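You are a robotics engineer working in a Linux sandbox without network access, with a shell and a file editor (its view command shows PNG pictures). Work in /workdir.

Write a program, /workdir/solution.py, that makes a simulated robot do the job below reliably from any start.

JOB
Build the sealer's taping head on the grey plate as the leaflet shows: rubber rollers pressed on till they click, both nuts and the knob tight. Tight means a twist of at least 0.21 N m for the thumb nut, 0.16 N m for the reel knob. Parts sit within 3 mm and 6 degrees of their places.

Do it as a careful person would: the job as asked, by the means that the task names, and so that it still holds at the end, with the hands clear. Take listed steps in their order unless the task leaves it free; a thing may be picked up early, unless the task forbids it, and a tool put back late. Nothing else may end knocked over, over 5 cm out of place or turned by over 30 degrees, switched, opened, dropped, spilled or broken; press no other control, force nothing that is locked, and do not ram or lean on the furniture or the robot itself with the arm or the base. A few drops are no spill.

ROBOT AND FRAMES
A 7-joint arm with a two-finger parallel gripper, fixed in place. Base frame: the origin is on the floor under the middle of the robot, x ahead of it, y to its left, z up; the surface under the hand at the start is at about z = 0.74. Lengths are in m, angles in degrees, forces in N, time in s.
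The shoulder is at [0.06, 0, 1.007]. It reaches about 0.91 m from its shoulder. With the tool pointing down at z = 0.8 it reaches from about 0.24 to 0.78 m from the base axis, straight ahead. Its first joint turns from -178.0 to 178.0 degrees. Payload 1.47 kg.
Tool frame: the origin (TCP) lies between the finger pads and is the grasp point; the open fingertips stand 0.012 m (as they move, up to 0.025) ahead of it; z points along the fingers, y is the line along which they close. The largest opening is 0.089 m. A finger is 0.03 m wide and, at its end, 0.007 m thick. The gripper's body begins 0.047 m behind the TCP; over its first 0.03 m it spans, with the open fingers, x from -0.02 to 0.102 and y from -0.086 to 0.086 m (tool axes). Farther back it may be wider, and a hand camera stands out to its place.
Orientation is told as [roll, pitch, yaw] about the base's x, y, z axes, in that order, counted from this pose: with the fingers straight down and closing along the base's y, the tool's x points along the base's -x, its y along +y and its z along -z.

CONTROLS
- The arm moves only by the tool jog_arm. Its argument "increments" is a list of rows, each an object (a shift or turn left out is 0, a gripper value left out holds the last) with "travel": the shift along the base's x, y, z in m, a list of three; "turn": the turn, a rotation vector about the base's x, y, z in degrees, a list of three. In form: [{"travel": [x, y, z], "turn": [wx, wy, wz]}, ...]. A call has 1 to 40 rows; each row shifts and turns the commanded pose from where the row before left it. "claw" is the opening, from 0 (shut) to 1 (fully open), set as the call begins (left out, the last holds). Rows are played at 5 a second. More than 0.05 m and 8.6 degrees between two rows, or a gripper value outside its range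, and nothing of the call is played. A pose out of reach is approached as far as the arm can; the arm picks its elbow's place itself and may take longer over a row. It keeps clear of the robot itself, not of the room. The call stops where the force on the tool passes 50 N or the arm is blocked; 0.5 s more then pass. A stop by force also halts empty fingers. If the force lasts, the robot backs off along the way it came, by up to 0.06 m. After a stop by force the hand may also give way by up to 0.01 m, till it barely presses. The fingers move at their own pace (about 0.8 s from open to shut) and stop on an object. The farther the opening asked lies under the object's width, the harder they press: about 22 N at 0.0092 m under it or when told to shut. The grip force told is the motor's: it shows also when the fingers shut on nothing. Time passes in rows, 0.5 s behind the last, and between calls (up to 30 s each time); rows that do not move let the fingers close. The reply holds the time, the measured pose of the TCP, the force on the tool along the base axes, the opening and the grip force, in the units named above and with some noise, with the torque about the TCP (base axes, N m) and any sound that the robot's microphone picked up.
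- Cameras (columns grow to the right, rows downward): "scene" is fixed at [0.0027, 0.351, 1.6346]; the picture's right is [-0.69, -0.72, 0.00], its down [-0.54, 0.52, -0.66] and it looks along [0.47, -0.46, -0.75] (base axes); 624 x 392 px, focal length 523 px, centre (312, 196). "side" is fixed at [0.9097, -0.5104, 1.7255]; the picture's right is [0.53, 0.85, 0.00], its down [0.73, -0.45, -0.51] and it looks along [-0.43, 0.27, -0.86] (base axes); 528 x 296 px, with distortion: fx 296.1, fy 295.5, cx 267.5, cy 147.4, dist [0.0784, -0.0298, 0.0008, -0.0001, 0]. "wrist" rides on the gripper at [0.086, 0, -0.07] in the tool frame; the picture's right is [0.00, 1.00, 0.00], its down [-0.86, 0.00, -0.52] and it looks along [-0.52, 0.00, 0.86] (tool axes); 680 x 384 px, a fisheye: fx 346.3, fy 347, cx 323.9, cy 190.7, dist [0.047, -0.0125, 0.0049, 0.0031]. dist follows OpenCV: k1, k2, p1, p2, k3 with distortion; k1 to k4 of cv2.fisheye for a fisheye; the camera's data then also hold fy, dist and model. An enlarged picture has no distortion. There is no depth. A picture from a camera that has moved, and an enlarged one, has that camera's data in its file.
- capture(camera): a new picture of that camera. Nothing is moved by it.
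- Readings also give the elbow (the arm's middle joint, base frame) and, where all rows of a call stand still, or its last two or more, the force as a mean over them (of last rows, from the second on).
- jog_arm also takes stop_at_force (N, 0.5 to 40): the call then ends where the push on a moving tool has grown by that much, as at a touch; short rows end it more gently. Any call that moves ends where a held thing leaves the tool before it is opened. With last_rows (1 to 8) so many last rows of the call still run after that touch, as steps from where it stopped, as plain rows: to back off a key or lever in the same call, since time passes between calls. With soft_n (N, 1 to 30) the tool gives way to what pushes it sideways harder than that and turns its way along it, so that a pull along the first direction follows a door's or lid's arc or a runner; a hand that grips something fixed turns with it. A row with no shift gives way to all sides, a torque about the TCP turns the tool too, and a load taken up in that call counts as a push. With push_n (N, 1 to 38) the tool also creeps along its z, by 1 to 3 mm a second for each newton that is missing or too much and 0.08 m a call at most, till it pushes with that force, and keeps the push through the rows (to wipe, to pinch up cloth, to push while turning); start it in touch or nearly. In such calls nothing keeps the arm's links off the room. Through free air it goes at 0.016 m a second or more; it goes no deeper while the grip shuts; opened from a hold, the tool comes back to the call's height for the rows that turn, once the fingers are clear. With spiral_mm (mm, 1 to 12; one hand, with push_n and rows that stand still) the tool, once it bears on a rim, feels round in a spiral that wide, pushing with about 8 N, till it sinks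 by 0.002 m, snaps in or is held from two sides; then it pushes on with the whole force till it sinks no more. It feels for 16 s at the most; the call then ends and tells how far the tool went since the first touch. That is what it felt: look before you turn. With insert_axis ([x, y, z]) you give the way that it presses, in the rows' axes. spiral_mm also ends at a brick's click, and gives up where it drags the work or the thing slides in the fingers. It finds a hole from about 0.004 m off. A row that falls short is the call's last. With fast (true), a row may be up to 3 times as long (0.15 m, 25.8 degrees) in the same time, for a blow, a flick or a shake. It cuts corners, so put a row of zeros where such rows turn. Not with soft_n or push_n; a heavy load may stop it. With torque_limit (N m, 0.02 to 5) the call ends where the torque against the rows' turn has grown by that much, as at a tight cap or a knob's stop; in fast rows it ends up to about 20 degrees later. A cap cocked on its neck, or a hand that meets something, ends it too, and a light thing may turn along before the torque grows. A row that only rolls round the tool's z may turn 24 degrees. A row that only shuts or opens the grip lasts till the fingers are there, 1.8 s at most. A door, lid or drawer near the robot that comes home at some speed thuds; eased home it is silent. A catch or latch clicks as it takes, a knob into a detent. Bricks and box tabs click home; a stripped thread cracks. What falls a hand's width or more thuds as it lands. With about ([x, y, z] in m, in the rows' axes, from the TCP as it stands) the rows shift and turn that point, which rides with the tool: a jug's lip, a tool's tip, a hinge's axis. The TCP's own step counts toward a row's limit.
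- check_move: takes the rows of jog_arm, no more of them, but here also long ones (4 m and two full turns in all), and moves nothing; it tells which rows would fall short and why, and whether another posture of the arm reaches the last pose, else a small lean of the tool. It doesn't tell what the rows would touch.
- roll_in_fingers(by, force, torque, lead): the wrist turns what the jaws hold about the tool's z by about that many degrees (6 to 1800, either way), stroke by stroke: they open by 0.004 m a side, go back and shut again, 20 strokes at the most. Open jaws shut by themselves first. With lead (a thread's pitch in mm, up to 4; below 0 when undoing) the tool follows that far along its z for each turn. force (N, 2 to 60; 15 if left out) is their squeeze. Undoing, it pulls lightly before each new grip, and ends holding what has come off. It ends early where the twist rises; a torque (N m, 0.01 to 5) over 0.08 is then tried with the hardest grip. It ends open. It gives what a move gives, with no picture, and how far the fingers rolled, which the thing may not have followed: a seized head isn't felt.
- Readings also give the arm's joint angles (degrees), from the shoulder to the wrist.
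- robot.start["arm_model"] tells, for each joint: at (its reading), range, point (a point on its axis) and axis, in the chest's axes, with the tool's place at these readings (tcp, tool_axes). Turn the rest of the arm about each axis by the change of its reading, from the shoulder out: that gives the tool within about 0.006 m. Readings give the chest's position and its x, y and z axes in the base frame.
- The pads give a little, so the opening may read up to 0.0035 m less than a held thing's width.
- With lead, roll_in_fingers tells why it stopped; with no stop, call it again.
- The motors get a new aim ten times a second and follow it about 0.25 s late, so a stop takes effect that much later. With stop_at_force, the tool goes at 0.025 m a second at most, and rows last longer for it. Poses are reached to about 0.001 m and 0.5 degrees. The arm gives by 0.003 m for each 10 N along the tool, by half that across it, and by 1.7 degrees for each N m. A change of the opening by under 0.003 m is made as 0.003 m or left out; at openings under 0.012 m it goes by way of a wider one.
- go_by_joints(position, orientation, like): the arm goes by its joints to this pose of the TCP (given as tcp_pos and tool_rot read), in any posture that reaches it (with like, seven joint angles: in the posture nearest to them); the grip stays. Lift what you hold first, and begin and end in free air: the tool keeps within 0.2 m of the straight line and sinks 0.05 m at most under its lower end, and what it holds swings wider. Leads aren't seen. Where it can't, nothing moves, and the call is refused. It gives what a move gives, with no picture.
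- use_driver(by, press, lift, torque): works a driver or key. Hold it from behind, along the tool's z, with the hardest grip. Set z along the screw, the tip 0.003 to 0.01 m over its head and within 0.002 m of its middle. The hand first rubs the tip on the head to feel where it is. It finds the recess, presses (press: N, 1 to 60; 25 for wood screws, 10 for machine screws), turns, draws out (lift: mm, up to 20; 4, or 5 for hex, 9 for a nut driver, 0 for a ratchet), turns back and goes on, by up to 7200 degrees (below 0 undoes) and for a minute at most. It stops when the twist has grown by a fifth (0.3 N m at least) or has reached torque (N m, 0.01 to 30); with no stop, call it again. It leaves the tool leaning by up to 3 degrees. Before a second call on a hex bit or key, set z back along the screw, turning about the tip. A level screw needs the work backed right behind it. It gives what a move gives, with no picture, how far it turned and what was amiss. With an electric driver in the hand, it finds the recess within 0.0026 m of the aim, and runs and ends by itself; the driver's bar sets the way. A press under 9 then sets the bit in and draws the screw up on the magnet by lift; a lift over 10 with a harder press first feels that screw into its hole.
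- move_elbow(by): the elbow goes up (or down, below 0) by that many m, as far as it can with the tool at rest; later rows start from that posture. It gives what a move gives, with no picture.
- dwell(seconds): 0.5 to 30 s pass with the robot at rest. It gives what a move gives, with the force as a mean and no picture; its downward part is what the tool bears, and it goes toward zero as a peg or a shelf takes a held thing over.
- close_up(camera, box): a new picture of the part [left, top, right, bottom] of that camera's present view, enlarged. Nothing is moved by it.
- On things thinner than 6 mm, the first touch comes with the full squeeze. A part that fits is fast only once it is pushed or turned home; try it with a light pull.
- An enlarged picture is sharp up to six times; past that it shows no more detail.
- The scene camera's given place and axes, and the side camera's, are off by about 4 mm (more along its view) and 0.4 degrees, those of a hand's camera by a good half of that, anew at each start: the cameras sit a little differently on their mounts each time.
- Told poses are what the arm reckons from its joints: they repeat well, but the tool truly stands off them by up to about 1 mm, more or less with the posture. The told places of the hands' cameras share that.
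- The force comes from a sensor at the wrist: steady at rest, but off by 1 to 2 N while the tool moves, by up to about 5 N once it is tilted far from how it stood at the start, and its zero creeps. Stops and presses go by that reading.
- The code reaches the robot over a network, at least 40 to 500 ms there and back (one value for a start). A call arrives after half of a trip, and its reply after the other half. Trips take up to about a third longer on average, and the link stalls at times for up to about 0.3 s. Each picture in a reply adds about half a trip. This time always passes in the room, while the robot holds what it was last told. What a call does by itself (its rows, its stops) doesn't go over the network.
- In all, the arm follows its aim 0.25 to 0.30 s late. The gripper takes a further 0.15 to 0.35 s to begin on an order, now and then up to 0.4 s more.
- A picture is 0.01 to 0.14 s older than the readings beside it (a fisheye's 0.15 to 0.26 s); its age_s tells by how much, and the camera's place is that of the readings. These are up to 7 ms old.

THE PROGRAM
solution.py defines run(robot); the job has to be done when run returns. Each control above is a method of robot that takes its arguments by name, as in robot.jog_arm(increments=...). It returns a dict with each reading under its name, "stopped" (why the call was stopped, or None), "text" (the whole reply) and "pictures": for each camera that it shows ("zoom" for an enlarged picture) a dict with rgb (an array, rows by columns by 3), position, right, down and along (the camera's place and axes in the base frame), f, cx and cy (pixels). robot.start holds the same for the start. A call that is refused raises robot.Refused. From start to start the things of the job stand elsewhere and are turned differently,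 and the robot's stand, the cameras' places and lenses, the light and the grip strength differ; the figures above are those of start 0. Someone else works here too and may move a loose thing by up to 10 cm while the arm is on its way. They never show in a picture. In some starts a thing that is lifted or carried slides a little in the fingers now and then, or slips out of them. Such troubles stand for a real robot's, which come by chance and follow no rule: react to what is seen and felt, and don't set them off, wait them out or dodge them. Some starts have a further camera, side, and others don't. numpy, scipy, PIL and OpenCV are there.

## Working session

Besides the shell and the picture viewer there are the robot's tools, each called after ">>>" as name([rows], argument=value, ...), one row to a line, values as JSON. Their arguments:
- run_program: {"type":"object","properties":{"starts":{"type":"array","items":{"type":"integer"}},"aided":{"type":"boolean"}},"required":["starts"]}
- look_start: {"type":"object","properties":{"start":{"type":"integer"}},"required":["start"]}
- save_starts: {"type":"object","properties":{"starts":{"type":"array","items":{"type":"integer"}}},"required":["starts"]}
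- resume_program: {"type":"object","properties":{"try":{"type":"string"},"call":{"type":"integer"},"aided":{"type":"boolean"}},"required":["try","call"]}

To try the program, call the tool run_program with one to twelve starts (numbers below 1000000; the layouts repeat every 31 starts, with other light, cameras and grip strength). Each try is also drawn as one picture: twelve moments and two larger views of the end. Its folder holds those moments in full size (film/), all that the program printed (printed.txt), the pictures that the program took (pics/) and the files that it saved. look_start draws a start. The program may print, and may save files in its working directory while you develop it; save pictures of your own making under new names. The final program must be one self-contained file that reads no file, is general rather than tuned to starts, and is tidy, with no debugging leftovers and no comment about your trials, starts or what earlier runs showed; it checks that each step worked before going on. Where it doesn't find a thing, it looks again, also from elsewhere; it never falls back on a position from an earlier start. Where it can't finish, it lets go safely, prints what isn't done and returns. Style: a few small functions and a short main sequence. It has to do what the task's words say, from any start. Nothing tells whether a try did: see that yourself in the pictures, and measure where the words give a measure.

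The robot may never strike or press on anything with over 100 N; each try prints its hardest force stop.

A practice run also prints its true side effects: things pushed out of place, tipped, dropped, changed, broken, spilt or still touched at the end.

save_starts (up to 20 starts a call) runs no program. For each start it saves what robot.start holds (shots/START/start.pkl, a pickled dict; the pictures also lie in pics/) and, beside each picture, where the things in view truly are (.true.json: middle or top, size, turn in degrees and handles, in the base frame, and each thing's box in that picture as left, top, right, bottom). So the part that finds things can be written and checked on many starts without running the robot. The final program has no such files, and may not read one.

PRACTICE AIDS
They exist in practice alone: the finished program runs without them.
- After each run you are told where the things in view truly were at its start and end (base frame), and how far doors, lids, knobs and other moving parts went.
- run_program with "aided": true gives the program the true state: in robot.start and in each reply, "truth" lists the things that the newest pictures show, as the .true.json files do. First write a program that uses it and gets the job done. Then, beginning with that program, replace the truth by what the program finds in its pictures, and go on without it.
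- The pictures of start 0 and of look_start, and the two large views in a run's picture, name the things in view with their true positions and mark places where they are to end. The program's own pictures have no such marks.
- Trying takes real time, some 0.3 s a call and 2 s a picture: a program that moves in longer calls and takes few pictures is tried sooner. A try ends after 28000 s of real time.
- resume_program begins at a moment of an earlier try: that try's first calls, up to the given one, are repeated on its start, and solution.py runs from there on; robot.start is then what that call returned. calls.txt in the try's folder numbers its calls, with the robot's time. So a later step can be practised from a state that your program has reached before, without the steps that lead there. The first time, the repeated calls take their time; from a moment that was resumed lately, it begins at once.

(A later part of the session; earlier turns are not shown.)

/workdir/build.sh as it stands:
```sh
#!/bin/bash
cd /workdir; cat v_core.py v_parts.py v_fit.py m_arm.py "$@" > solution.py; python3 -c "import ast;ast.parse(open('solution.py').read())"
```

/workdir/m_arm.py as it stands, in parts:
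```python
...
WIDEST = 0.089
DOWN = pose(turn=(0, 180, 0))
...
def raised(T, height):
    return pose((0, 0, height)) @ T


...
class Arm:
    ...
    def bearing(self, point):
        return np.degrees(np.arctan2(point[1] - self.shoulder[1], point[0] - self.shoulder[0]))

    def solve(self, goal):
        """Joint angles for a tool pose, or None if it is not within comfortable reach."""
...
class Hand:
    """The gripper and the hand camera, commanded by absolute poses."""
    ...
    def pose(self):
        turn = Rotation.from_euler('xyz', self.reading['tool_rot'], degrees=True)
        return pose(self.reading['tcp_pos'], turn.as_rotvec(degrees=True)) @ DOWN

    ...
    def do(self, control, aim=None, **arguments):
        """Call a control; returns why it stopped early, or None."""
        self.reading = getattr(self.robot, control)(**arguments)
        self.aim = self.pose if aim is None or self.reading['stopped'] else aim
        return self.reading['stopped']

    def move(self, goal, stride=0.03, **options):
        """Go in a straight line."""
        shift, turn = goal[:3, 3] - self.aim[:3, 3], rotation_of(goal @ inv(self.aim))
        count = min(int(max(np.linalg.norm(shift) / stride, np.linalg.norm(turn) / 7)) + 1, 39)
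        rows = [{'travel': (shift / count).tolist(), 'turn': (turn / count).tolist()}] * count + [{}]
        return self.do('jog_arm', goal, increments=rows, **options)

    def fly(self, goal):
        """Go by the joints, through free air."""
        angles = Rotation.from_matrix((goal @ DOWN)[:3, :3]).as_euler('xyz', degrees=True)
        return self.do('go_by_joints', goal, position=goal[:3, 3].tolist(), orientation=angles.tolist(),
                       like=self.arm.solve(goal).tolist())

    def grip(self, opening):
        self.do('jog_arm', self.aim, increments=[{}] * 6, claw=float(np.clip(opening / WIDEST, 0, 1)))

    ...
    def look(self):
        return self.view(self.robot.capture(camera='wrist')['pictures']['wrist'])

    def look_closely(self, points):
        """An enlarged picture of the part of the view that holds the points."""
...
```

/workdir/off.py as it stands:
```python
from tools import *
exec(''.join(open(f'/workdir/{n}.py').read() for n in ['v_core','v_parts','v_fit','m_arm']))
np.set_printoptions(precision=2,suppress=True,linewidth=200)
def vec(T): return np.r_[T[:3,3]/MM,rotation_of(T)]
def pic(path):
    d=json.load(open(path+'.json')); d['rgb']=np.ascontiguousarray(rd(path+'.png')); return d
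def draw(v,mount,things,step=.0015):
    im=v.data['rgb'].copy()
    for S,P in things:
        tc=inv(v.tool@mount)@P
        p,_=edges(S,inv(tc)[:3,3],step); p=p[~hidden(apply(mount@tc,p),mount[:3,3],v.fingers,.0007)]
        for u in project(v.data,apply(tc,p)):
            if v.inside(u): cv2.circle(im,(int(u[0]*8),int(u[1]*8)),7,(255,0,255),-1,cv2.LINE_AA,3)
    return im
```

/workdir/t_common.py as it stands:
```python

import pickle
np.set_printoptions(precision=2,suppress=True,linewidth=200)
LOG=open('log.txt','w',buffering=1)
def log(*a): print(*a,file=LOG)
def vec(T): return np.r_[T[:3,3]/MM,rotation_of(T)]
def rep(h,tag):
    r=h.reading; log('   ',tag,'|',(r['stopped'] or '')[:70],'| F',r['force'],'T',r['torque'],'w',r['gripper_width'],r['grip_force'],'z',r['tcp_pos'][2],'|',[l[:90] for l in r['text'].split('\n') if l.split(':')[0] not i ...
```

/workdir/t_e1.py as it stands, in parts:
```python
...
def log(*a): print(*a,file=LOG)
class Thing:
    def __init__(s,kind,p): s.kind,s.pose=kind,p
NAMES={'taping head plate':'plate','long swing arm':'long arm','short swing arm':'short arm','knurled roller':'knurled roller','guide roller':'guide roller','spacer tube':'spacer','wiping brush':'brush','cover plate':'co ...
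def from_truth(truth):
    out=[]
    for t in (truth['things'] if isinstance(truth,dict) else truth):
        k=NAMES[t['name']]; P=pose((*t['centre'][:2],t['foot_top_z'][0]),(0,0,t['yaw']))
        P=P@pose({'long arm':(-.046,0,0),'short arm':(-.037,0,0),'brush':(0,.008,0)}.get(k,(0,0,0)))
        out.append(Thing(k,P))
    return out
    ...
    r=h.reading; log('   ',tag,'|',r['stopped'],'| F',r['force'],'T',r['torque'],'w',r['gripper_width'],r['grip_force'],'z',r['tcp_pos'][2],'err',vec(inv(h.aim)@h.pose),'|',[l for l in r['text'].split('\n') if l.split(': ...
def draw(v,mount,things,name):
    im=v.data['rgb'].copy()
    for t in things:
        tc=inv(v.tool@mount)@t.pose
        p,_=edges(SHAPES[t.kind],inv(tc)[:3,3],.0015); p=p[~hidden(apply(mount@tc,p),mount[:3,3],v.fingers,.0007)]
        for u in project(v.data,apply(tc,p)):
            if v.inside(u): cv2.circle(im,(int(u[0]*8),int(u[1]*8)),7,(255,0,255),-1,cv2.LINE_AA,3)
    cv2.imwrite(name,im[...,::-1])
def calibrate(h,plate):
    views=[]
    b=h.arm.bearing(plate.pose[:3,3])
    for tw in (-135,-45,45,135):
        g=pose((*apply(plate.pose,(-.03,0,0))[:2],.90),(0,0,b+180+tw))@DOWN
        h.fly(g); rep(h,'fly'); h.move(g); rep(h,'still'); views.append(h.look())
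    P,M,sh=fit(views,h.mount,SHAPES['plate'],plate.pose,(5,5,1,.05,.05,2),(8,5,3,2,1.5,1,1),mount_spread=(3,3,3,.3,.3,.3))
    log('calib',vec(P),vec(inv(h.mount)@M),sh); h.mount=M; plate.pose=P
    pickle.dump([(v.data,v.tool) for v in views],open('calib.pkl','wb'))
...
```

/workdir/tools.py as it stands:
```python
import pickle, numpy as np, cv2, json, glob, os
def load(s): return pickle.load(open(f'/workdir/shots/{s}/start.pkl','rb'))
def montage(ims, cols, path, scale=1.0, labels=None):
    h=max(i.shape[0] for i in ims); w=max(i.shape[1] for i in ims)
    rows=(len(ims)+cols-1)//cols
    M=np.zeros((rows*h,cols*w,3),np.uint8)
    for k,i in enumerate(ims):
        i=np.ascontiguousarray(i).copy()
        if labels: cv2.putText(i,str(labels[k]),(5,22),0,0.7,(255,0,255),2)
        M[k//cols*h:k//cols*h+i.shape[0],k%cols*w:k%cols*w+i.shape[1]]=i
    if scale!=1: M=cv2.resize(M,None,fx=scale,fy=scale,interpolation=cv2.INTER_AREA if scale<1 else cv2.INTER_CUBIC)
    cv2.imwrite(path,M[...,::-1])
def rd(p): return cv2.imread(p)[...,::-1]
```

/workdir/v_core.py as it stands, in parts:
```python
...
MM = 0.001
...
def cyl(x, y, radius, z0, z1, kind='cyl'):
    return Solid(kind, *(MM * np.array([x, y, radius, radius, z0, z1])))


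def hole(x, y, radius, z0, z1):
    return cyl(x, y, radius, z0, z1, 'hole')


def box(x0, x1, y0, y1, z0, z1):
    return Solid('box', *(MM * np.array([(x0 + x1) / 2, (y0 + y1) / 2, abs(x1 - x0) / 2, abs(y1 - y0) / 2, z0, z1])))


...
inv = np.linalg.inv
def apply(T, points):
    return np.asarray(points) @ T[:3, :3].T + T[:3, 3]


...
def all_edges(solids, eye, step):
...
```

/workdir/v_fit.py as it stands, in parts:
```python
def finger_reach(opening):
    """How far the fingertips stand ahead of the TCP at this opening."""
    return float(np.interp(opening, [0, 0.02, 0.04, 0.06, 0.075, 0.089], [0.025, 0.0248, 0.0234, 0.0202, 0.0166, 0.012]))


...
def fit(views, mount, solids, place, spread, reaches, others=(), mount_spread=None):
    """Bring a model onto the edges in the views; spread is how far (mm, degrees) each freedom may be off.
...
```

```bash
cd /workdir && cat > v_parts.py <<'E'


# ---------------------------------------------------------------- the parts (sizes in mm)

def tube(radius, height, bore=4.55):
    """Its chamfers make a tube look a little smaller than it is."""
    return [cyl(0, 0, radius - 0.07, 0.5, height - 0.4), hole(0, 0, bore, 0.4, height - 0.4)]


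def swing_arm(length):
    return tube(9.05, 56) + [box(-10.9, length + 10.9, -10.9, 10.9, 0.4, 7.3), hole(length / 2, 0, 4, 0, 7.3),
                             cyl(length, 0, 3.92, 7.3, 58.9)]


def screw_cap(radius, height, boss_radius, boss_height):
    return [cyl(0, 0, radius, boss_height, height), cyl(0, 0, boss_radius, 0, boss_height), hole(0, 0, 4.3, 0, height)]


DECK = 12
ROW = [(-147.65 + 34 * k, 45) for k in range(6)]
SPINDLE = (105.3, 15)
SHAPES = {
    'plate': [box(-164.9, 164.9, -79.9, 79.9, 3.2, 10.8), cyl(*SPINDLE, 4.95, DECK, 75), cyl(*SPINDLE, 3.92, 75, 85.5)]
    + [cyl(*at, 3.92, DECK, 67 if 0 < k < 5 else 86.5) for k, at in enumerate(ROW)]
    + [cyl(*at, 2.92, DECK, 25) for at in ((-120.9, -0.4), (-4.2, 8.8))]
    + [cyl(x, -30, 2.92, DECK, 35) for x in (-72.7, -54.7)],
    'long arm': swing_arm(92),
    'short arm': swing_arm(74),
    'knurled roller': tube(10.9, 55, 4.7),
    'guide roller': tube(9.5, 55),
    'spacer': tube(8.05, 57.8),
    'cover': [box(-98.8, 98.8, -19.85, 19.85, 0.4, 4.8), box(-49.6, 49.6, 17.15, 19.85, 4.8, 15.8),
              box(-49.6, 49.6, -19.85, -17.15, 4.8, 15.8), hole(-85, 0, 4.75, 0, 4.8), hole(85, 0, 4.75, 0, 4.8)],
    'nut': screw_cap(13.4, 14.7, 8, 5),
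    'red roller': tube(17, 50) + [hole(0, 0, 8.7, 0.4, 49.6)],
    'black roller': tube(17, 50) + [hole(0, 0, 8.7, 0.4, 49.6)],
    'brush': [box(-16.9, 16.9, -9, 9, 0.2, 47.7), box(-13, 13, -25, -9, 4, 45),
              hole(-9, 0, 3.9, 0.2, 47.7), hole(9, 0, 3.9, 0.2, 47.7)],
    'hub': tube(11.1, 64, 5.55) + [cyl(0, 0, 45.9, 0.4, 2.7), box(-36.8, 36.8, -1.9, 1.9, 2.7, 44),
                                   box(-1.9, 1.9, -36.8, 36.8, 2.7, 44)],
    'tape': tube(53.9, 48, 37.9),
    'knob': screw_cap(19.2, 20, 9.5, 6.3),
}
E
python3 - <<'E'
s=open('t_e1.py').read()
s=s[s.index('class Thing'):]
s=s.replace(s[s.index('def vec(T)'):s.index('def draw(')],'')
s=s[:s.index('def calibrate')]
open('t_aid.py','w').write(s)
E
cat > t_e4.py <<'E'
def calibrate(h,plate):
    views=[]
    b=h.arm.bearing(plate.pose[:3,3])
    for tw,z in ((-135,.97),(-45,.865),(45,.97),(135,.865)):
        g=pose((*apply(plate.pose,(-.06,.02,0))[:2],z),(0,0,b+180+tw))@DOWN
        h.fly(raised(g,.97-z)); h.move(g); views.append(h.look())
    P,M,sh=fit(views,h.mount,SHAPES['plate'],plate.pose,(5,5,1,.05,.05,2),(8,5,3,2,1.5,1,1,.7),mount_spread=(3,3,3,.3,.3,.3))
    log('calib',vec(P),vec(inv(h.mount)@M),sh); h.mount=M; plate.pose=P
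GR={'long arm':(56,22,18),'short arm':(56,22,18),'knurled roller':(55,22,22),'guide roller':(55,22,19),'spacer':(58,22,16),'cover':(16,14,40),'nut':(15,12,28),'hub':(64,17,22),'knob':(20,15,40),'brush':(48,22,34),'red roller':(49.4,25,34),'tape':(48,18,19)}
def pts(k,P): return apply(P,all_edges(SHAPES[k],np.array([0,0,1.]),.005)[:,:3])
def pick(h,t,G,w):
    rnd=not(t.kind in('cover','brush','hub') or 'arm' in t.kind)
    for att in range(3):
        hov=raised(t.pose@G,.07)
        h.fly(raised(hov,.1)); h.move(hov,claw=(w*MM+(.016 if t.kind!='tape' else .008))/WIDEST)
        v=h.look_closely(pts(t.kind,t.pose))
        P,_,sh=fit([v],h.mount,SHAPES[t.kind],t.pose,(5,5,.1,.1,.1,.01 if rnd else 3),(4,3,2,1,.7))
        log(t.kind,'seen',vec(inv(t.pose)@P),sh); t.pose=P
        h.move(raised(P@G,.04)); h.move(P@G,stop_at_force=8)
        v=h.look_closely(pts(t.kind,t.pose))
        P,_,sh=fit([v],h.mount,SHAPES[t.kind],t.pose,(5,5,.1,.1,.1,.01 if rnd else 3),(2,1,.7))
        log(t.kind,'near',vec(inv(t.pose)@P),sh); draw(v,h.mount,[Thing(t.kind,P)],f'near_{t.kind}.jpg')
        new=min([x for x in from_truth(h.reading.get('truth') or h.robot.capture(camera='wrist')['truth']) if x.kind==t.kind],key=lambda x:np.linalg.norm(x.pose[:3,3]-P[:3,3]))
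        if np.linalg.norm(new.pose[:3,3]-P[:3,3])<.005: break
        log('moved',vec(inv(P)@new.pose)); t.pose=new.pose; h.move(raised(h.aim,.17))
    h.grip(0); rep(h,'grip')
    held=inv(h.pose)@P; held[1,3]-=(held@G)[1,3]
    h.move(raised(h.aim,.17)); return held
def settle(h,goal):
    errs=[]; cmd=goal
    for k in range(3):
        h.move(cmd); e=goal[:3,3]-h.pose[:3,3]; errs.append(e[:2]/MM)
        if np.hypot(*e[:2])<.00025: break
        cmd=pose((*e[:2],0))@cmd
    return np.array(errs).ravel()
def put(h,t,held,plate,seat,pintop,done,taps):
    T=plate.pose@seat; up=pintop*MM-seat[2,3]
    h.fly(raised(T@inv(held),.17)); h.move(raised(T@inv(held),up+.018))
    v=h.look_closely(np.vstack([pts(t.kind,h.pose@held),T[:3,3]]))
    rnd=not(t.kind in('cover','brush','hub') or 'arm' in t.kind)
    P,_,sh=fit([v],h.mount,SHAPES[t.kind],v.tool@held,(2,2,2,2,2,.01 if rnd else 2),(3,2,1,.7,.5))
    log(t.kind,'loose',vec(inv(v.tool@held)@P),sh)
    P,_,sh=fit([v],h.mount,SHAPES[t.kind],v.tool@held,(1,1,.15,.3,.3,.01 if rnd else .5),(3,2,1,.7,.5))
    log(t.kind,'in hand',vec(inv(v.tool@held)@P),sh); held=inv(v.tool)@P; t.pose=P
    Q,_,sh=fit([v],h.mount,SHAPES['plate'],plate.pose,(1,1,.03,.01,.01,.1),(2,1,.7),done+[t])
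    log('plate',vec(inv(plate.pose)@Q),sh); draw(v,h.mount,[t,Thing('plate',Q)],f'over_{t.kind}.jpg')
    T=Q@seat
    for F in taps:
      for d in [(0,0)]+[(r*a,r*b) for a,b in ((1,0),(-1,0),(0,1),(0,-1)) for r in (1,1.6,2.2)]:
        g=raised(Q@pose((d[0]*MM,d[1]*MM,0))@seat@inv(held),up+.002)
        e=settle(h,g); a=h.aim
        st=h.move(raised(a,-.009),stop_at_force=F); x=(inv(Q)@h.pose@held)[:3,3]-seat[:3,3]
        log('   tap',F,d,'STOP' if st else 'in',(x-[0,0,up])/MM,h.reading['force'],e if d==(0,0) else '')
        h.move(raised(a,.002))
    settle(h,raised(T@inv(held),up+.002))
    h.move(raised(h.aim,-up-.005),stop_at_force=10); rep(h,'insert'); log('   left',vec(inv(T)@h.pose@held))
    if (h.pose@held)[2,3]-T[2,3]>.003 and t.kind not in('nut','knob'):
        h.do('jog_arm',increments=[{}]*5,push_n=10,spiral_mm=3); rep(h,'spiral'); log('   left',vec(inv(T)@h.pose@held))
    if t.kind in('nut','knob'):
        for k in range(3):
            h.do('roll_in_fingers',by=1800,force=20,torque=.3,lead=1.25); rep(h,'roll'); log('   left',vec(inv(T)@h.pose@held))
    t.pose=T; done.append(t)
def S(xy,z,yaw=0): return pose(np.r_[xy,z]*MM,(0,0,yaw))
def run(robot):
    h=Hand(robot); things=from_truth(robot.start['truth'])
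    get=lambda k:min([t for t in things if t.kind==k and t not in done],key=lambda t:np.hypot(*t.pose[:2,3]))
    done=[]; plate=get('plate'); calibrate(h,plate)
    for kind,seat,top,cy,taps in [('long arm',S(ROW[1],DECK,-99),68,90,()),('short arm',S(ROW[4],DECK,-78),68,90,()),('knurled roller',S(ROW[2],DECK),68,0,(6,12)),('guide roller',S(ROW[3],DECK),68,0,()),('spacer',S(ROW[0],DECK),88,0,(8,)),('spacer',S(ROW[5],DECK),88,0,()),('cover',S((-62.65,45),DECK+58),88,0,(8,)),('nut',S(ROW[0],DECK+63),88,0,(6,)),('brush',S((-63.7,-30),DECK),36,90,()),('hub',S(SPINDLE,DECK),87,0,()),('knob',S(SPINDLE,DECK+64),87,0,())]:
        t=get(kind)
        H,d,w=GR[kind]
        for fl in (0,180):
            G=pose((0,0,(H-d)*MM+finger_reach(w*MM)),(0,0,cy+fl))@DOWN
            if h.arm.solve(t.pose@G) is not None and h.arm.solve(plate.pose@seat@G) is not None: break
        held=pick(h,t,G,w); put(h,t,held,plate,seat,top,done,taps)
        h.grip((w+12)*MM); h.move(raised(h.aim,.15))
        log('   truth',[(x['centre'],x['yaw'],x['foot_top_z']) for x in h.robot.capture(camera='wrist')['truth'] if NAMES[x['name']] in (kind,'plate')])
E
./build.sh t_common.py t_aid.py t_e4.py
```

```text
(no output)
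```

>>> run_program(starts=[31], aided=true)

```text
start 31: the program ran to its end; ended at 841 s after 512 calls; force stops 0; side effects: none; picture: runs/014_start31/film.png
truly, at the start (base frame, m): taping head plate middle [0.472, -0.201, 0.784], turned -84.0 degrees; long swing arm middle [0.645, 0.169, 0.77], turned 117.0 degrees; short swing arm middle [0.327, 0.064, 0.77], turned 162.0 degrees; knurled roller middle [0.387, -0.001, 0.767], turned 75.0 degrees; guide roller middle [0.673, 0.007, 0.767], turned 72.0 degrees; spacer tube middle [0.429, 0.073, 0.769], turned 41.0 degrees; spacer tube middle [0.652, -0.111, 0.769], turned 155.0 degrees; wiping brush middle [0.614, -0.204, 0.764], turned 73.0 degrees; cover plate middle [0.3, -0.297, 0.748], turned 98.0 degrees; reel hub middle [0.542, -0.453, 0.772], turned -61.0 degrees; parcel tape roll middle [0.43, -0.648, 0.764], turned -97.0 degrees; rubber roller middle [0.526, 0.266, 0.757], turned 131.0 degrees; rubber roller middle [0.322, -0.116, 0.757], turned -54.0 degrees; thumb nut middle [0.691, -0.5, 0.747], turned -18.0 degrees; thumb nut middle [0.357, -0.486, 0.747], turned -112.0 degrees; reel knob middle [0.416, -0.533, 0.75], turned 74.0 degrees
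truly, at the end (base frame, m): taping head plate middle [0.47, -0.201, 0.784], turned -84.0 degrees; long swing arm middle [0.457, -0.082, 0.782], turned 178.0 degrees; short swing arm middle [0.479, -0.197, 0.782], turned -162.0 degrees; knurled roller middle [0.506, -0.117, 0.779], turned -84.0 degrees; guide roller middle [0.511, -0.151, 0.779], turned -83.0 degrees; spacer tube middle [0.499, -0.049, 0.781], turned -84.0 degrees; spacer tube middle [0.518, -0.219, 0.781], turned -84.0 degrees; wiping brush middle [0.425, -0.142, 0.776], turned -84.0 degrees; cover plate middle [0.509, -0.134, 0.818], turned -84.0 degrees; reel hub middle [0.496, -0.304, 0.784], turned -84.0 degrees; parcel tape roll middle [0.43, -0.648, 0.764], turned -97.0 degrees; rubber roller middle [0.526, 0.266, 0.757], turned 131.0 degrees; rubber roller middle [0.322, -0.116, 0.757], turned -54.0 degrees; thumb nut middle [0.691, -0.5, 0.747], turned -18.0 degrees; thumb nut middle [0.455, 0.299, 0.754], turned -79.0 degrees; reel knob middle [0.496, -0.304, 0.827], turned -82.0 degrees
```

```bash
cd /workdir && cut -c1-230 runs/014_start31/log.txt | grep -v "^    grip" | sed 's/ the force on the tool changed by as much as was aske.//; s/  */ /g'
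```

```text
calib [ 471.13 -201.97 740.26 -0.05 0.08 -84.39] [ 1.02 0.19 6.47 0.12 0.08 -0.09] 0.5392528424472117
long arm seen [-0.94 1.62 0.11 -0.04 0.01 -0.1 ] 0.916988416988417
long arm near [ 0.12 0.04 0.16 -0.02 0.01 -0.05] 0.9056974459724951
long arm loose [ 0.08 -1.26 -0.1 -0.23 0.35 0.26] 0.7833698030634574
long arm in hand [ 0.06 -1.25 -0.07 -0.18 0.34 0.25] 0.7894736842105263
plate [ 0.03 0.23 0.03 -0. 0. 0.03] 0.5887392900856793
 insert | | F [-1.9, 0.2, 4.1] T [0.01, -0.04, 0.02] w 0.018 27.6 z 0.8104 | []
 left [-0.22 -0.59 -0.29 -0.03 -0.05 0.16]
 truth [([0.472, -0.201, 0.784], -84.0, [0.74, 0.828]), ([0.46, -0.081, 0.782], 177.0, [0.752, 0.812])]
short arm seen [ 0.33 1.34 0.01 -0.12 0.03 -0.3 ] 0.9585921325051759
short arm near [-0.16 0.36 0.06 -0.13 -0.03 -0.04] 0.875
short arm loose [ 0.14 -1.12 0.15 -0.05 0.23 0.01] 0.7732696897374701
short arm in hand [ 0.16 -1.01 0.02 -0.07 0.15 -0.12] 0.7631578947368421
plate [ 0.11 0.12 -0.01 0. -0.01 0.08] 0.7166666666666667
 insert | | F [-1.6, 0.6, 4.1] T [0.02, 0.02, 0.02] w 0.018 28.6 z 0.8105 | []
 left [ 0.04 0.2 -0.4 0.12 0.02 -0.25]
 truth [([0.472, -0.201, 0.784], -84.0, [0.74, 0.828]), ([0.48, -0.197, 0.782], -162.0, [0.752, 0.812])]
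knurled roller seen [-0.35 0.58 0.03 0. 0.03 -0. ] 0.8388888888888889
knurled roller near [ 0.19 -0.12 0.03 0.02 0.01 -0. ] 0.7333333333333333
knurled roller loose [-0.37 -0.12 0.82 0.17 0.02 -0. ] 0.7279411764705882
knurled roller in hand [ 0.29 -0.03 0.04 0.18 0.09 -0. ] 0.6666666666666666
plate [ 0.33 0.35 -0. 0. -0. 0.06] 0.6728395061728395
 tap 6 (0, 0) in [-0.84 0.13 -6.73] [0.1, -0.2, -1.0] [-0.14 0.48 -0.14 0.58 0.36 -0.62]
 tap 6 (1, 0) in [ 0.26 -0. -6.83] [-0.6, 1.4, -1.6] 
 tap 6 (1.6, 0.0) in [ 0.64 -0.14 -6.53] [0.3, 1.6, -1.3] 
 tap 6 (2.2, 0.0) in [ 0.85 -0.05 -6.83] [0.2, 0.0, -0.9] 
 tap 6 (-1, 0) in [-0.63 0.22 -6.53] [0.0, -2.3, -0.9] 
 tap 6 (-1.6, 0.0) in [-1.29 -0.33 -7.13] [0.6, -0.5, -1.0] 
 tap 6 (-2.2, 0.0) in [-1.86 -0.05 -7.13] [0.8, -2.6, -0.9] 
 tap 6 (0, 1) in [-0.7 0.51 -6.53] [-0.3, -0.2, -0.7] 
 tap 6 (0.0, 1.6) STOP [ 0.98 2.25 -0.13] [-0.2, -0.2, 0.3] 
 tap 6 (0.0, 2.2) STOP [-0.39 1.68 -1.83] [-0.6, -0.3, -0.1] 
 tap 6 (0, -1) in [-0.39 -0.31 -6.63] [2.8, 0.5, -1.0] 
 tap 6 (0.0, -1.6) in [-0.21 -0.52 -5.83] [2.8, 0.1, -0.4] 
 tap 6 (0.0, -2.2) in [-0.42 -0.5 -6.43] [3.0, 0.2, -0.9] 
 tap 12 (0, 0) in [-0.14 -0.24 -6.63] [-0.2, -0.2, -0.9] [-0.44 -0.12 -0.24 -0.02]
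 tap 12 (1, 0) in [ 0.03 -0.37 -7.23] [0.6, 1.8, -1.4] 
 tap 12 (1.6, 0.0) in [ 0.8 -0.64 -7.23] [1.5, 1.9, -0.7] 
 tap 12 (2.2, 0.0) in [ 1.26 -0.09 -6.73] [0.8, 1.9, -0.3] 
 tap 12 (-1, 0) in [ 0.44 -0.37 -7.23] [0.3, -1.6, -1.6] 
 tap 12 (-1.6, 0.0) in [-0.53 0.03 -6.72] [0.7, -2.4, -1.4] 
 tap 12 (-2.2, 0.0) in [-1.27 -0.4 -7.13] [1.1, -2.5, -1.3] 
 tap 12 (0, 1) in [-0.57 0.61 -6.83] [-0.2, -0.3, -0.9] 
 tap 12 (0.0, 1.6) in [-0.26 0.58 -7.23] [-0.1, -0.2, -0.9] 
 tap 12 (0.0, 2.2) in [-0.25 0.68 -6.93] [-0.3, -0.3, -0.8] 
 tap 12 (0, -1) in [-0.21 -0.53 -6.23] [2.7, 0.4, -0.4] 
 tap 12 (0.0, -1.6) in [-0.01 -0.65 -6.73] [2.6, 0.8, -1.0] 
 tap 12 (0.0, -2.2) in [ 0.15 -0.86 -6.13] [3.1, 0.5, -0.8] 
 insert | | F [-0.7, 3.2, 4.1] T [0.08, -0.01, 0.02] w 0.022 27.9 z 0.8097 | []
 left [-0.66 -0.41 -0.53 -0.12 0. 0.12]
 truth [([0.472, -0.201, 0.784], -84.0, [0.74, 0.828]), ([0.508, -0.117, 0.779], -84.0, [0.752, 0.807])]
guide roller seen [-0.24 0.31 0.02 0.05 0.03 -0. ] 0.9766081871345029
guide roller near [ 0.04 -0.06 0.05 0.04 0.02 -0. ] 0.9298245614035088
guide roller loose [-0.02 -0.3 0.78 0.03 -0.15 -0. ] 0.9262295081967213
guide roller in hand [ 0.41 -0.28 0.08 0.03 0.2 -0. ] 0.9426229508196722
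plate [ 0.68 0.1 0.01 0. -0. -0.01] 0.8373205741626795
 insert | | F [-2.3, 3.6, 4.8] T [0.05, -0.01, 0.02] w 0.0188 27.9 z 0.8103 | []
 left [-0.52 0.48 -0.16 0.09 0.12 -0.1 ]
 truth [([0.472, -0.201, 0.784], -84.0, [0.74, 0.828]), ([0.512, -0.152, 0.779], -84.0, [0.752, 0.807])]
spacer seen [-0.95 0.25 0. 0.04 -0.01 0. ] 0.9030303030303031
spacer near [ 0.55 -0. 0.07 0.01 0.05 -0. ] 0.9030303030303031
spacer loose [-0.87 0.1 1.1 0.51 0.74 -0. ] 0.7105263157894737
spacer in hand [-0.2 0.06 0.04 0.41 0.12 0. ] 0.8706896551724138
plate [-0.86 0.49 0. -0. -0. 0.04] 0.6117381489841986
 tap 8 (0, 0) in [-0.55 -0.81 -6.54] [-0.2, -0.2, -0.4] [-0.42 0.18 -0.42 0.28 0.18 -0.92]
 tap 8 (1, 0) in [ 0.49 -0.51 -6.64] [-0.1, -0.4, -0.5] 
 tap 8 (1.6, 0.0) in [ 1.68 -0.54 -6.34] [0.6, 1.5, -0.6] 
 tap 8 (2.2, 0.0) in [ 1.52 -0.21 -7.34] [-0.1, -0.1, -0.5] 
 tap 8 (-1, 0) in [-0.46 0.02 -6.94] [0.5, -2.5, -0.9] 
 tap 8 (-1.6, 0.0) in [-0.69 -0.26 -6.84] [0.9, -2.5, -0.6] 
 tap 8 (-2.2, 0.0) in [-1.08 -0.22 -6.84] [0.4, -2.6, -0.6] 
 tap 8 (0, 1) in [-0.32 0.47 -6.54] [-0.1, -0.4, -0.3] 
 tap 8 (0.0, 1.6) STOP [-0.05 2.25 -0.44] [-0.7, -0.3, 0.2] 
 tap 8 (0.0, 2.2) STOP [ 0.05 2.24 -1.14] [-0.9, -0.4, 0.1] 
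 tap 8 (0, -1) in [-0.13 -0.54 -6.84] [0.6, -0.1, -0.3] 
 tap 8 (0.0, -1.6) in [-0.47 -0.7 -6.55] [2.1, 0.1, -0.7] 
 tap 8 (0.0, -2.2) in [ 0.02 -0.85 -5.85] [2.2, 0.1, -0.7] 
 insert | stopped in row 4:| F [-0.2, -0.2, 0.8] T [0.04, -0.01, 0.01] w 0.0159 28.1 z 0.8133 | []
 left [ 0.15 0.04 -0.34 0.04 0.12 0.04]
 truth [([0.472, -0.201, 0.784], -84.0, [0.74, 0.828]), ([0.502, -0.05, 0.781], -84.0, [0.752, 0.81]), ([0.652, -0.111, 0.769], 155.0, [0.74, 0.798])]
spacer seen [ 0.68 1.69 -0.01 0.03 -0.03 0. ] 0.9030303030303031
spacer near [ 0.19 -0. 0.09 0.03 0.05 -0. ] 0.9212121212121213
spacer loose [-0.9 -0.44 0.34 -0.25 -0.09 -0. ] 0.8157894736842105
spacer in hand [-0.67 -0.39 0.02 -0.17 0.05 -0. ] 0.8173913043478261
plate [ 0.88 -0.21 0. -0. -0. 0.01] 0.8053097345132744
 insert | | F [-3.6, 3.9, 5.1] T [0.05, 0.02, 0.01] w 0.0159 27.7 z 0.8127 | []
 left [-0.83 0.23 -0.29 0.08 -0.06 -0.03]
 truth [([0.472, -0.201, 0.784], -84.0, [0.74, 0.828]), ([0.502, -0.05, 0.781], -84.0, [0.752, 0.81]), ([0.519, -0.219, 0.781], -85.0, [0.752, 0.81])]
cover seen [-0.34 1.4 0.06 0.05 0.01 0.11] 0.9431137724550899
cover near [ 0.29 -0.18 0.11 -0.02 -0.08 -0.01] 0.8948194662480377
cover loose [ 0.26 -0.29 0.18 0.11 0.12 -0.05] 0.8341793570219966
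cover in hand [ 0.27 -0.3 0.13 0.07 0.1 -0.04] 0.8274111675126904
plate [ 0.16 0.1 -0. 0. 0. 0.04] 0.850187265917603
 tap 8 (0, 0) in [ 0.16 0.32 -7.02] [-0.4, 0.0, -1.2] [-0.13 -0.17]
 tap 8 (1, 0) STOP [ 1.59 0.57 -0.02] [-0.2, 0.0, -0.5] 
 tap 8 (1.6, 0.0) STOP [ 1.59 0.57 -0.32] [-0.7, -0.2, 0.7] 
 tap 8 (2.2, 0.0) STOP [ 2.99 1.58 -0.22] [0.0, -0.3, -1.0] 
 tap 8 (-1, 0) in [-1.32 -0.41 -7.02] [-0.3, -0.2, -1.2] 
 tap 8 (-1.6, 0.0) in [-1.65 -0.68 -6.92] [-0.4, -0.1, -1.4] 
 tap 8 (-2.2, 0.0) in [-1.89 -0.51 -7.22] [0.4, -2.5, -1.0] 
 tap 8 (0, 1) in [ 0.09 0.65 -7.02] [-0.2, 0.0, -1.2] 
 tap 8 (0.0, 1.6) STOP [-0.46 1.2 -1.21] [-0.7, 0.0, -0.9] 
 tap 8 (0.0, 2.2) STOP [ 0.97 4.07 -0.51] [-0.4, 0.2, -0.5] 
 tap 8 (0, -1) in [-0.2 -0.63 -7.22] [-0.1, -0.1, -1.1] 
 tap 8 (0.0, -1.6) in [ 0.19 -1.23 -6.22] [2.0, 0.6, -0.4] 
 tap 8 (0.0, -2.2) in [-0.26 -1.14 -6.62] [2.9, 0.5, -1.1] 
 insert | | F [-0.9, 0.1, 3.7] T [-0.01, 0.0, -0.01] w 0.04 27.7 z 0.8351 | []
 left [-0.06 0.72 -0.82 0.19 -0.09 -0.1 ]
 truth [([0.472, -0.201, 0.784], -84.0, [0.74, 0.828]), ([0.511, -0.135, 0.818], -84.0, [0.81, 0.826])]
nut seen [ 1.23 -0.43 0. -0. 0. -0. ] 0.47368421052631576
nut near [ 0.27 -0.06 0.02 -0. -0.01 -0. ] 0.5413533834586466
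nut loose [-1.55 -0.04 0.37 0.17 -0.05 -0. ] 0.3359375
nut in hand [-1. 0.07 -0.03 -0. 0.01 0. ] 0.4140625
plate [ 0.18 0.37 -0. -0. -0. 0. ] 0.8939393939393939
 tap 6 (0, 0) STOP [-0.53 -0.16 -6.47] [0.2, 0.2, 0.3] [-0.16 -0.37 -0.76 0.53 0.64 0.23]
 tap 6 (1, 0) STOP [ 1.6 0.03 -0.87] [-0.7, -0.1, 1.1] 
 tap 6 (1.6, 0.0) STOP [ 1.57 -0.27 -1.17] [-0.7, 0.0, 0.4] 
 tap 6 (2.2, 0.0) STOP [ 2.49 -0.06 -0.97] [-0.4, 0.1, 0.4] 
 tap 6 (-1, 0) STOP [-1.32 0.01 -1.37] [-0.5, -0.2, 0.4] 
 tap 6 (-1.6, 0.0) STOP [-0.67 -0.55 -1.37] [-0.5, -0.1, 0.6] 
 tap 6 (-2.2, 0.0) STOP [-2.44 0.83 -1.67] [-0.7, 0.1, 0.6] 
 tap 6 (0, 1) STOP [ 0.26 0.66 -1.77] [-0.9, 0.0, 0.7] 
 tap 6 (0.0, 1.6) STOP [ 0.65 2.63 -1.87] [-0.6, -0.1, 0.5] 
 tap 6 (0.0, 2.2) STOP [-0.34 1.73 -2.17] [-0.3, 0.1, 0.6] 
 tap 6 (0, -1) STOP [-0.86 -2.54 -3.78] [-1.1, 0.3, -0.5] 
 tap 6 (0.0, -1.6) STOP [ 0.48 -1.17 -2.37] [-0.4, 0.2, 0.3] 
 tap 6 (0.0, -2.2) STOP [ 0.7 -0.99 -2.47] [-0.2, 0.0, 0.3] 
 insert | stopped in row 1:| F [-0.6, 0.0, 0.2] T [0.01, -0.05, 0.02] w 0.0281 28.1 z 0.8531 | []
 left [ 0.19 -1.04 10.23 -0.13 -0.12 -0.02]
 roll | the grip shut on nothing | F [-0.3, 0.0, -0.1] T [0.01, -0.04, 0.01] w 0.0 20.3 z 0.8522 | ['mean force: [-0.28, -0.3, 0.58]', 'fingers rolled: 260.0', 'strokes: 2', 'stopped: the grip shut on nothing']
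 left [ 0.82 -0.54 9.33 0.27 -0.4 -80.31]
 roll | the jaws are shut, and hold nothing | F [-0.3, -0.1, 0.0] T [0.02, -0.05, 0.01] w 0.0 20.4 z 0.8522 | ['mean force: [-0.3, -0.02, -0.11]', 'fingers rolled: 0.0', 'strokes: 0', 'stopped: the jaws are shut, and hold nothi
 left [ 0.82 -0.54 9.33 0.27 -0.4 -80.31]
 roll | the jaws are shut, and hold nothing | F [-0.4, 0.1, -0.2] T [0.0, -0.06, 0.02] w 0.0 20.3 z 0.8522 | ['mean force: [-0.33, -0.04, -0.08]', 'fingers rolled: 0.0', 'strokes: 0', 'stopped: the jaws are shut, and hold nothi
 left [ 0.82 -0.54 9.33 0.27 -0.4 -80.31]
 truth [([0.47, -0.201, 0.784], -84.0, [0.74, 0.828]), ([0.691, -0.5, 0.747], -18.0, [0.74, 0.755]), ([0.455, 0.299, 0.754], -79.0, [0.736, 0.772])]
brush seen [-1.58 1.05 0.01 -0.02 0.01 -0.03] 0.6916167664670658
brush near [0.34 0.35 0.09 0.01 0.01 0.01] 0.5333333333333333
brush loose [ 0.82 -0.99 0.26 -0.1 -0.48 -0.68] 0.46296296296296297
brush in hand [ 0.43 -0.56 0. 0.02 -0.04 -0.07] 0.4354243542435424
plate [-0. 0.45 0. -0. 0. -0. ] 0.2413793103448276
 insert | stopped in row 1:| F [-1.0, -0.1, 0.5] T [0.07, -0.01, 0.01] w 0.034 27.8 z 0.8252 | []
 left [ 0.34 -0.83 22.66 -0.11 -0.05 0.2 ]
 spiral | stopped in row 5: it sank and bears again, or is held from two sides; | F [-0.6, 0.1, 0.5] T [0.01, -0.04, 0.01] w 0.034 27.7 z 0.8021 | ['mean force: [-2.13, 0.28, 4.54]', 'the tool went since the first touch: [-0.0
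 left [ 0.07 -2.31 -0.44 0.19 -0.15 0.2 ]
 truth [([0.47, -0.201, 0.784], -84.0, [0.74, 0.828]), ([0.425, -0.142, 0.776], -84.0, [0.752, 0.8])]
hub seen [-0.13 -1.26 0.07 -0.12 -0.03 -0.43] 0.799410029498525
hub near [ 0.1 -0.04 0.18 -0.05 -0.07 -0.14] 0.8330494037478705
hub loose [-0.21 0.37 -0.22 0.04 -0.01 0.02] 0.7764932562620424
hub in hand [-0.2 0.37 -0.08 0.03 0.11 0.02] 0.7886029411764706
plate [-1.8 -1.31 0. 0. 0. 0.05] 0.5504201680672269
 insert | | F [1.2, -0.4, 5.3] T [0.06, 0.06, -0.01] w 0.022 27.8 z 0.8244 | []
 left [-0.34 0.48 0.18 0.04 -0.02 -0.02]
 truth [([0.47, -0.201, 0.784], -84.0, [0.74, 0.828]), ([0.496, -0.303, 0.784], -84.0, [0.752, 0.816])]
knob seen [-0.06 1.46 0.01 0. 0. -0. ] 0.3468208092485549
knob near [ 0.02 -0.33 0. 0. 0. -0. ] 0.3179190751445087
knob loose [ 0.4 -0.23 -0.38 0.31 0.75 -0. ] 0.33727810650887574
knob in hand [ 0.33 -0.31 0. 0.02 0. -0. ] 0.3431952662721893
plate [-0.81 -0.42 -0. -0. 0. 0.03] 0.6027397260273972
 insert | stopped in row 1:| F [0.3, -0.2, 0.5] T [0.01, -0.01, 0.02] w 0.04 27.6 z 0.8527 | []
 left [-0.35 -0.59 7.43 -0.3 0.17 0.15]
 roll | | F [-0.2, -0.3, 0.1] T [0.04, -0.03, 0.0] w 0.0588 0.0 z 0.8492 | ['mean force: [-0.19, -0.24, -0.01]', 'fingers rolled: 1210.0', 'strokes: 7']
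 left [-0.71 -0.37 3.92 0.57 0.63 49.96]
 roll | | F [-0.3, -0.1, -0.2] T [0.02, -0.04, 0.02] w 0.0584 0.1 z 0.8475 | ['mean force: [-0.1, -0.04, -0.19]', 'fingers rolled: 910.0', 'strokes: 6']
 left [-0.07 -0.36 2.23 -0.2 -0.15 39.95]
 roll | the twist at the wrist rose to the torque asked for | F [-0.2, -0.3, -0.1] T [0.05, -0.03, 0.02] w 0.0584 0.0 z 0.848 | ['mean force: [-0.13, -0.16, -0.09]', 'fingers rolled: 21.0', 'strokes: 2', 'stopped: the twist at 
 left [ -1.26 0.22 2.73 0.36 -0.06 -179.44]
 truth [([0.47, -0.201, 0.784], -84.0, [0.74, 0.828]), ([0.496, -0.304, 0.827], -82.0, [0.817, 0.837])]
```

```bash
cd /workdir
cat > t_survey.py <<'E'
def run(robot):
    h=Hand(robot); out=[]
    for az in range(-72,100,12):
        g=pose((.06,0,1.06),(0,0,az))@pose((.53,0,0),(0,0,180))@pose(turn=(-20,0,0))@pose(turn=(0,0,90))@DOWN
        h.fly(g); rep(h,'fly'); h.do('dwell',g,seconds=.5); v=h.look(); out.append((v.data,v.tool,h.opening))
        log(h.arm.solve(g),h.reading['joint angles'],vec(inv(g)@h.pose))
    pickle.dump((h.mount,out),open('log.pkl','wb'))
E
./build.sh t_common.py t_survey.py
```

```text
(no output)
```

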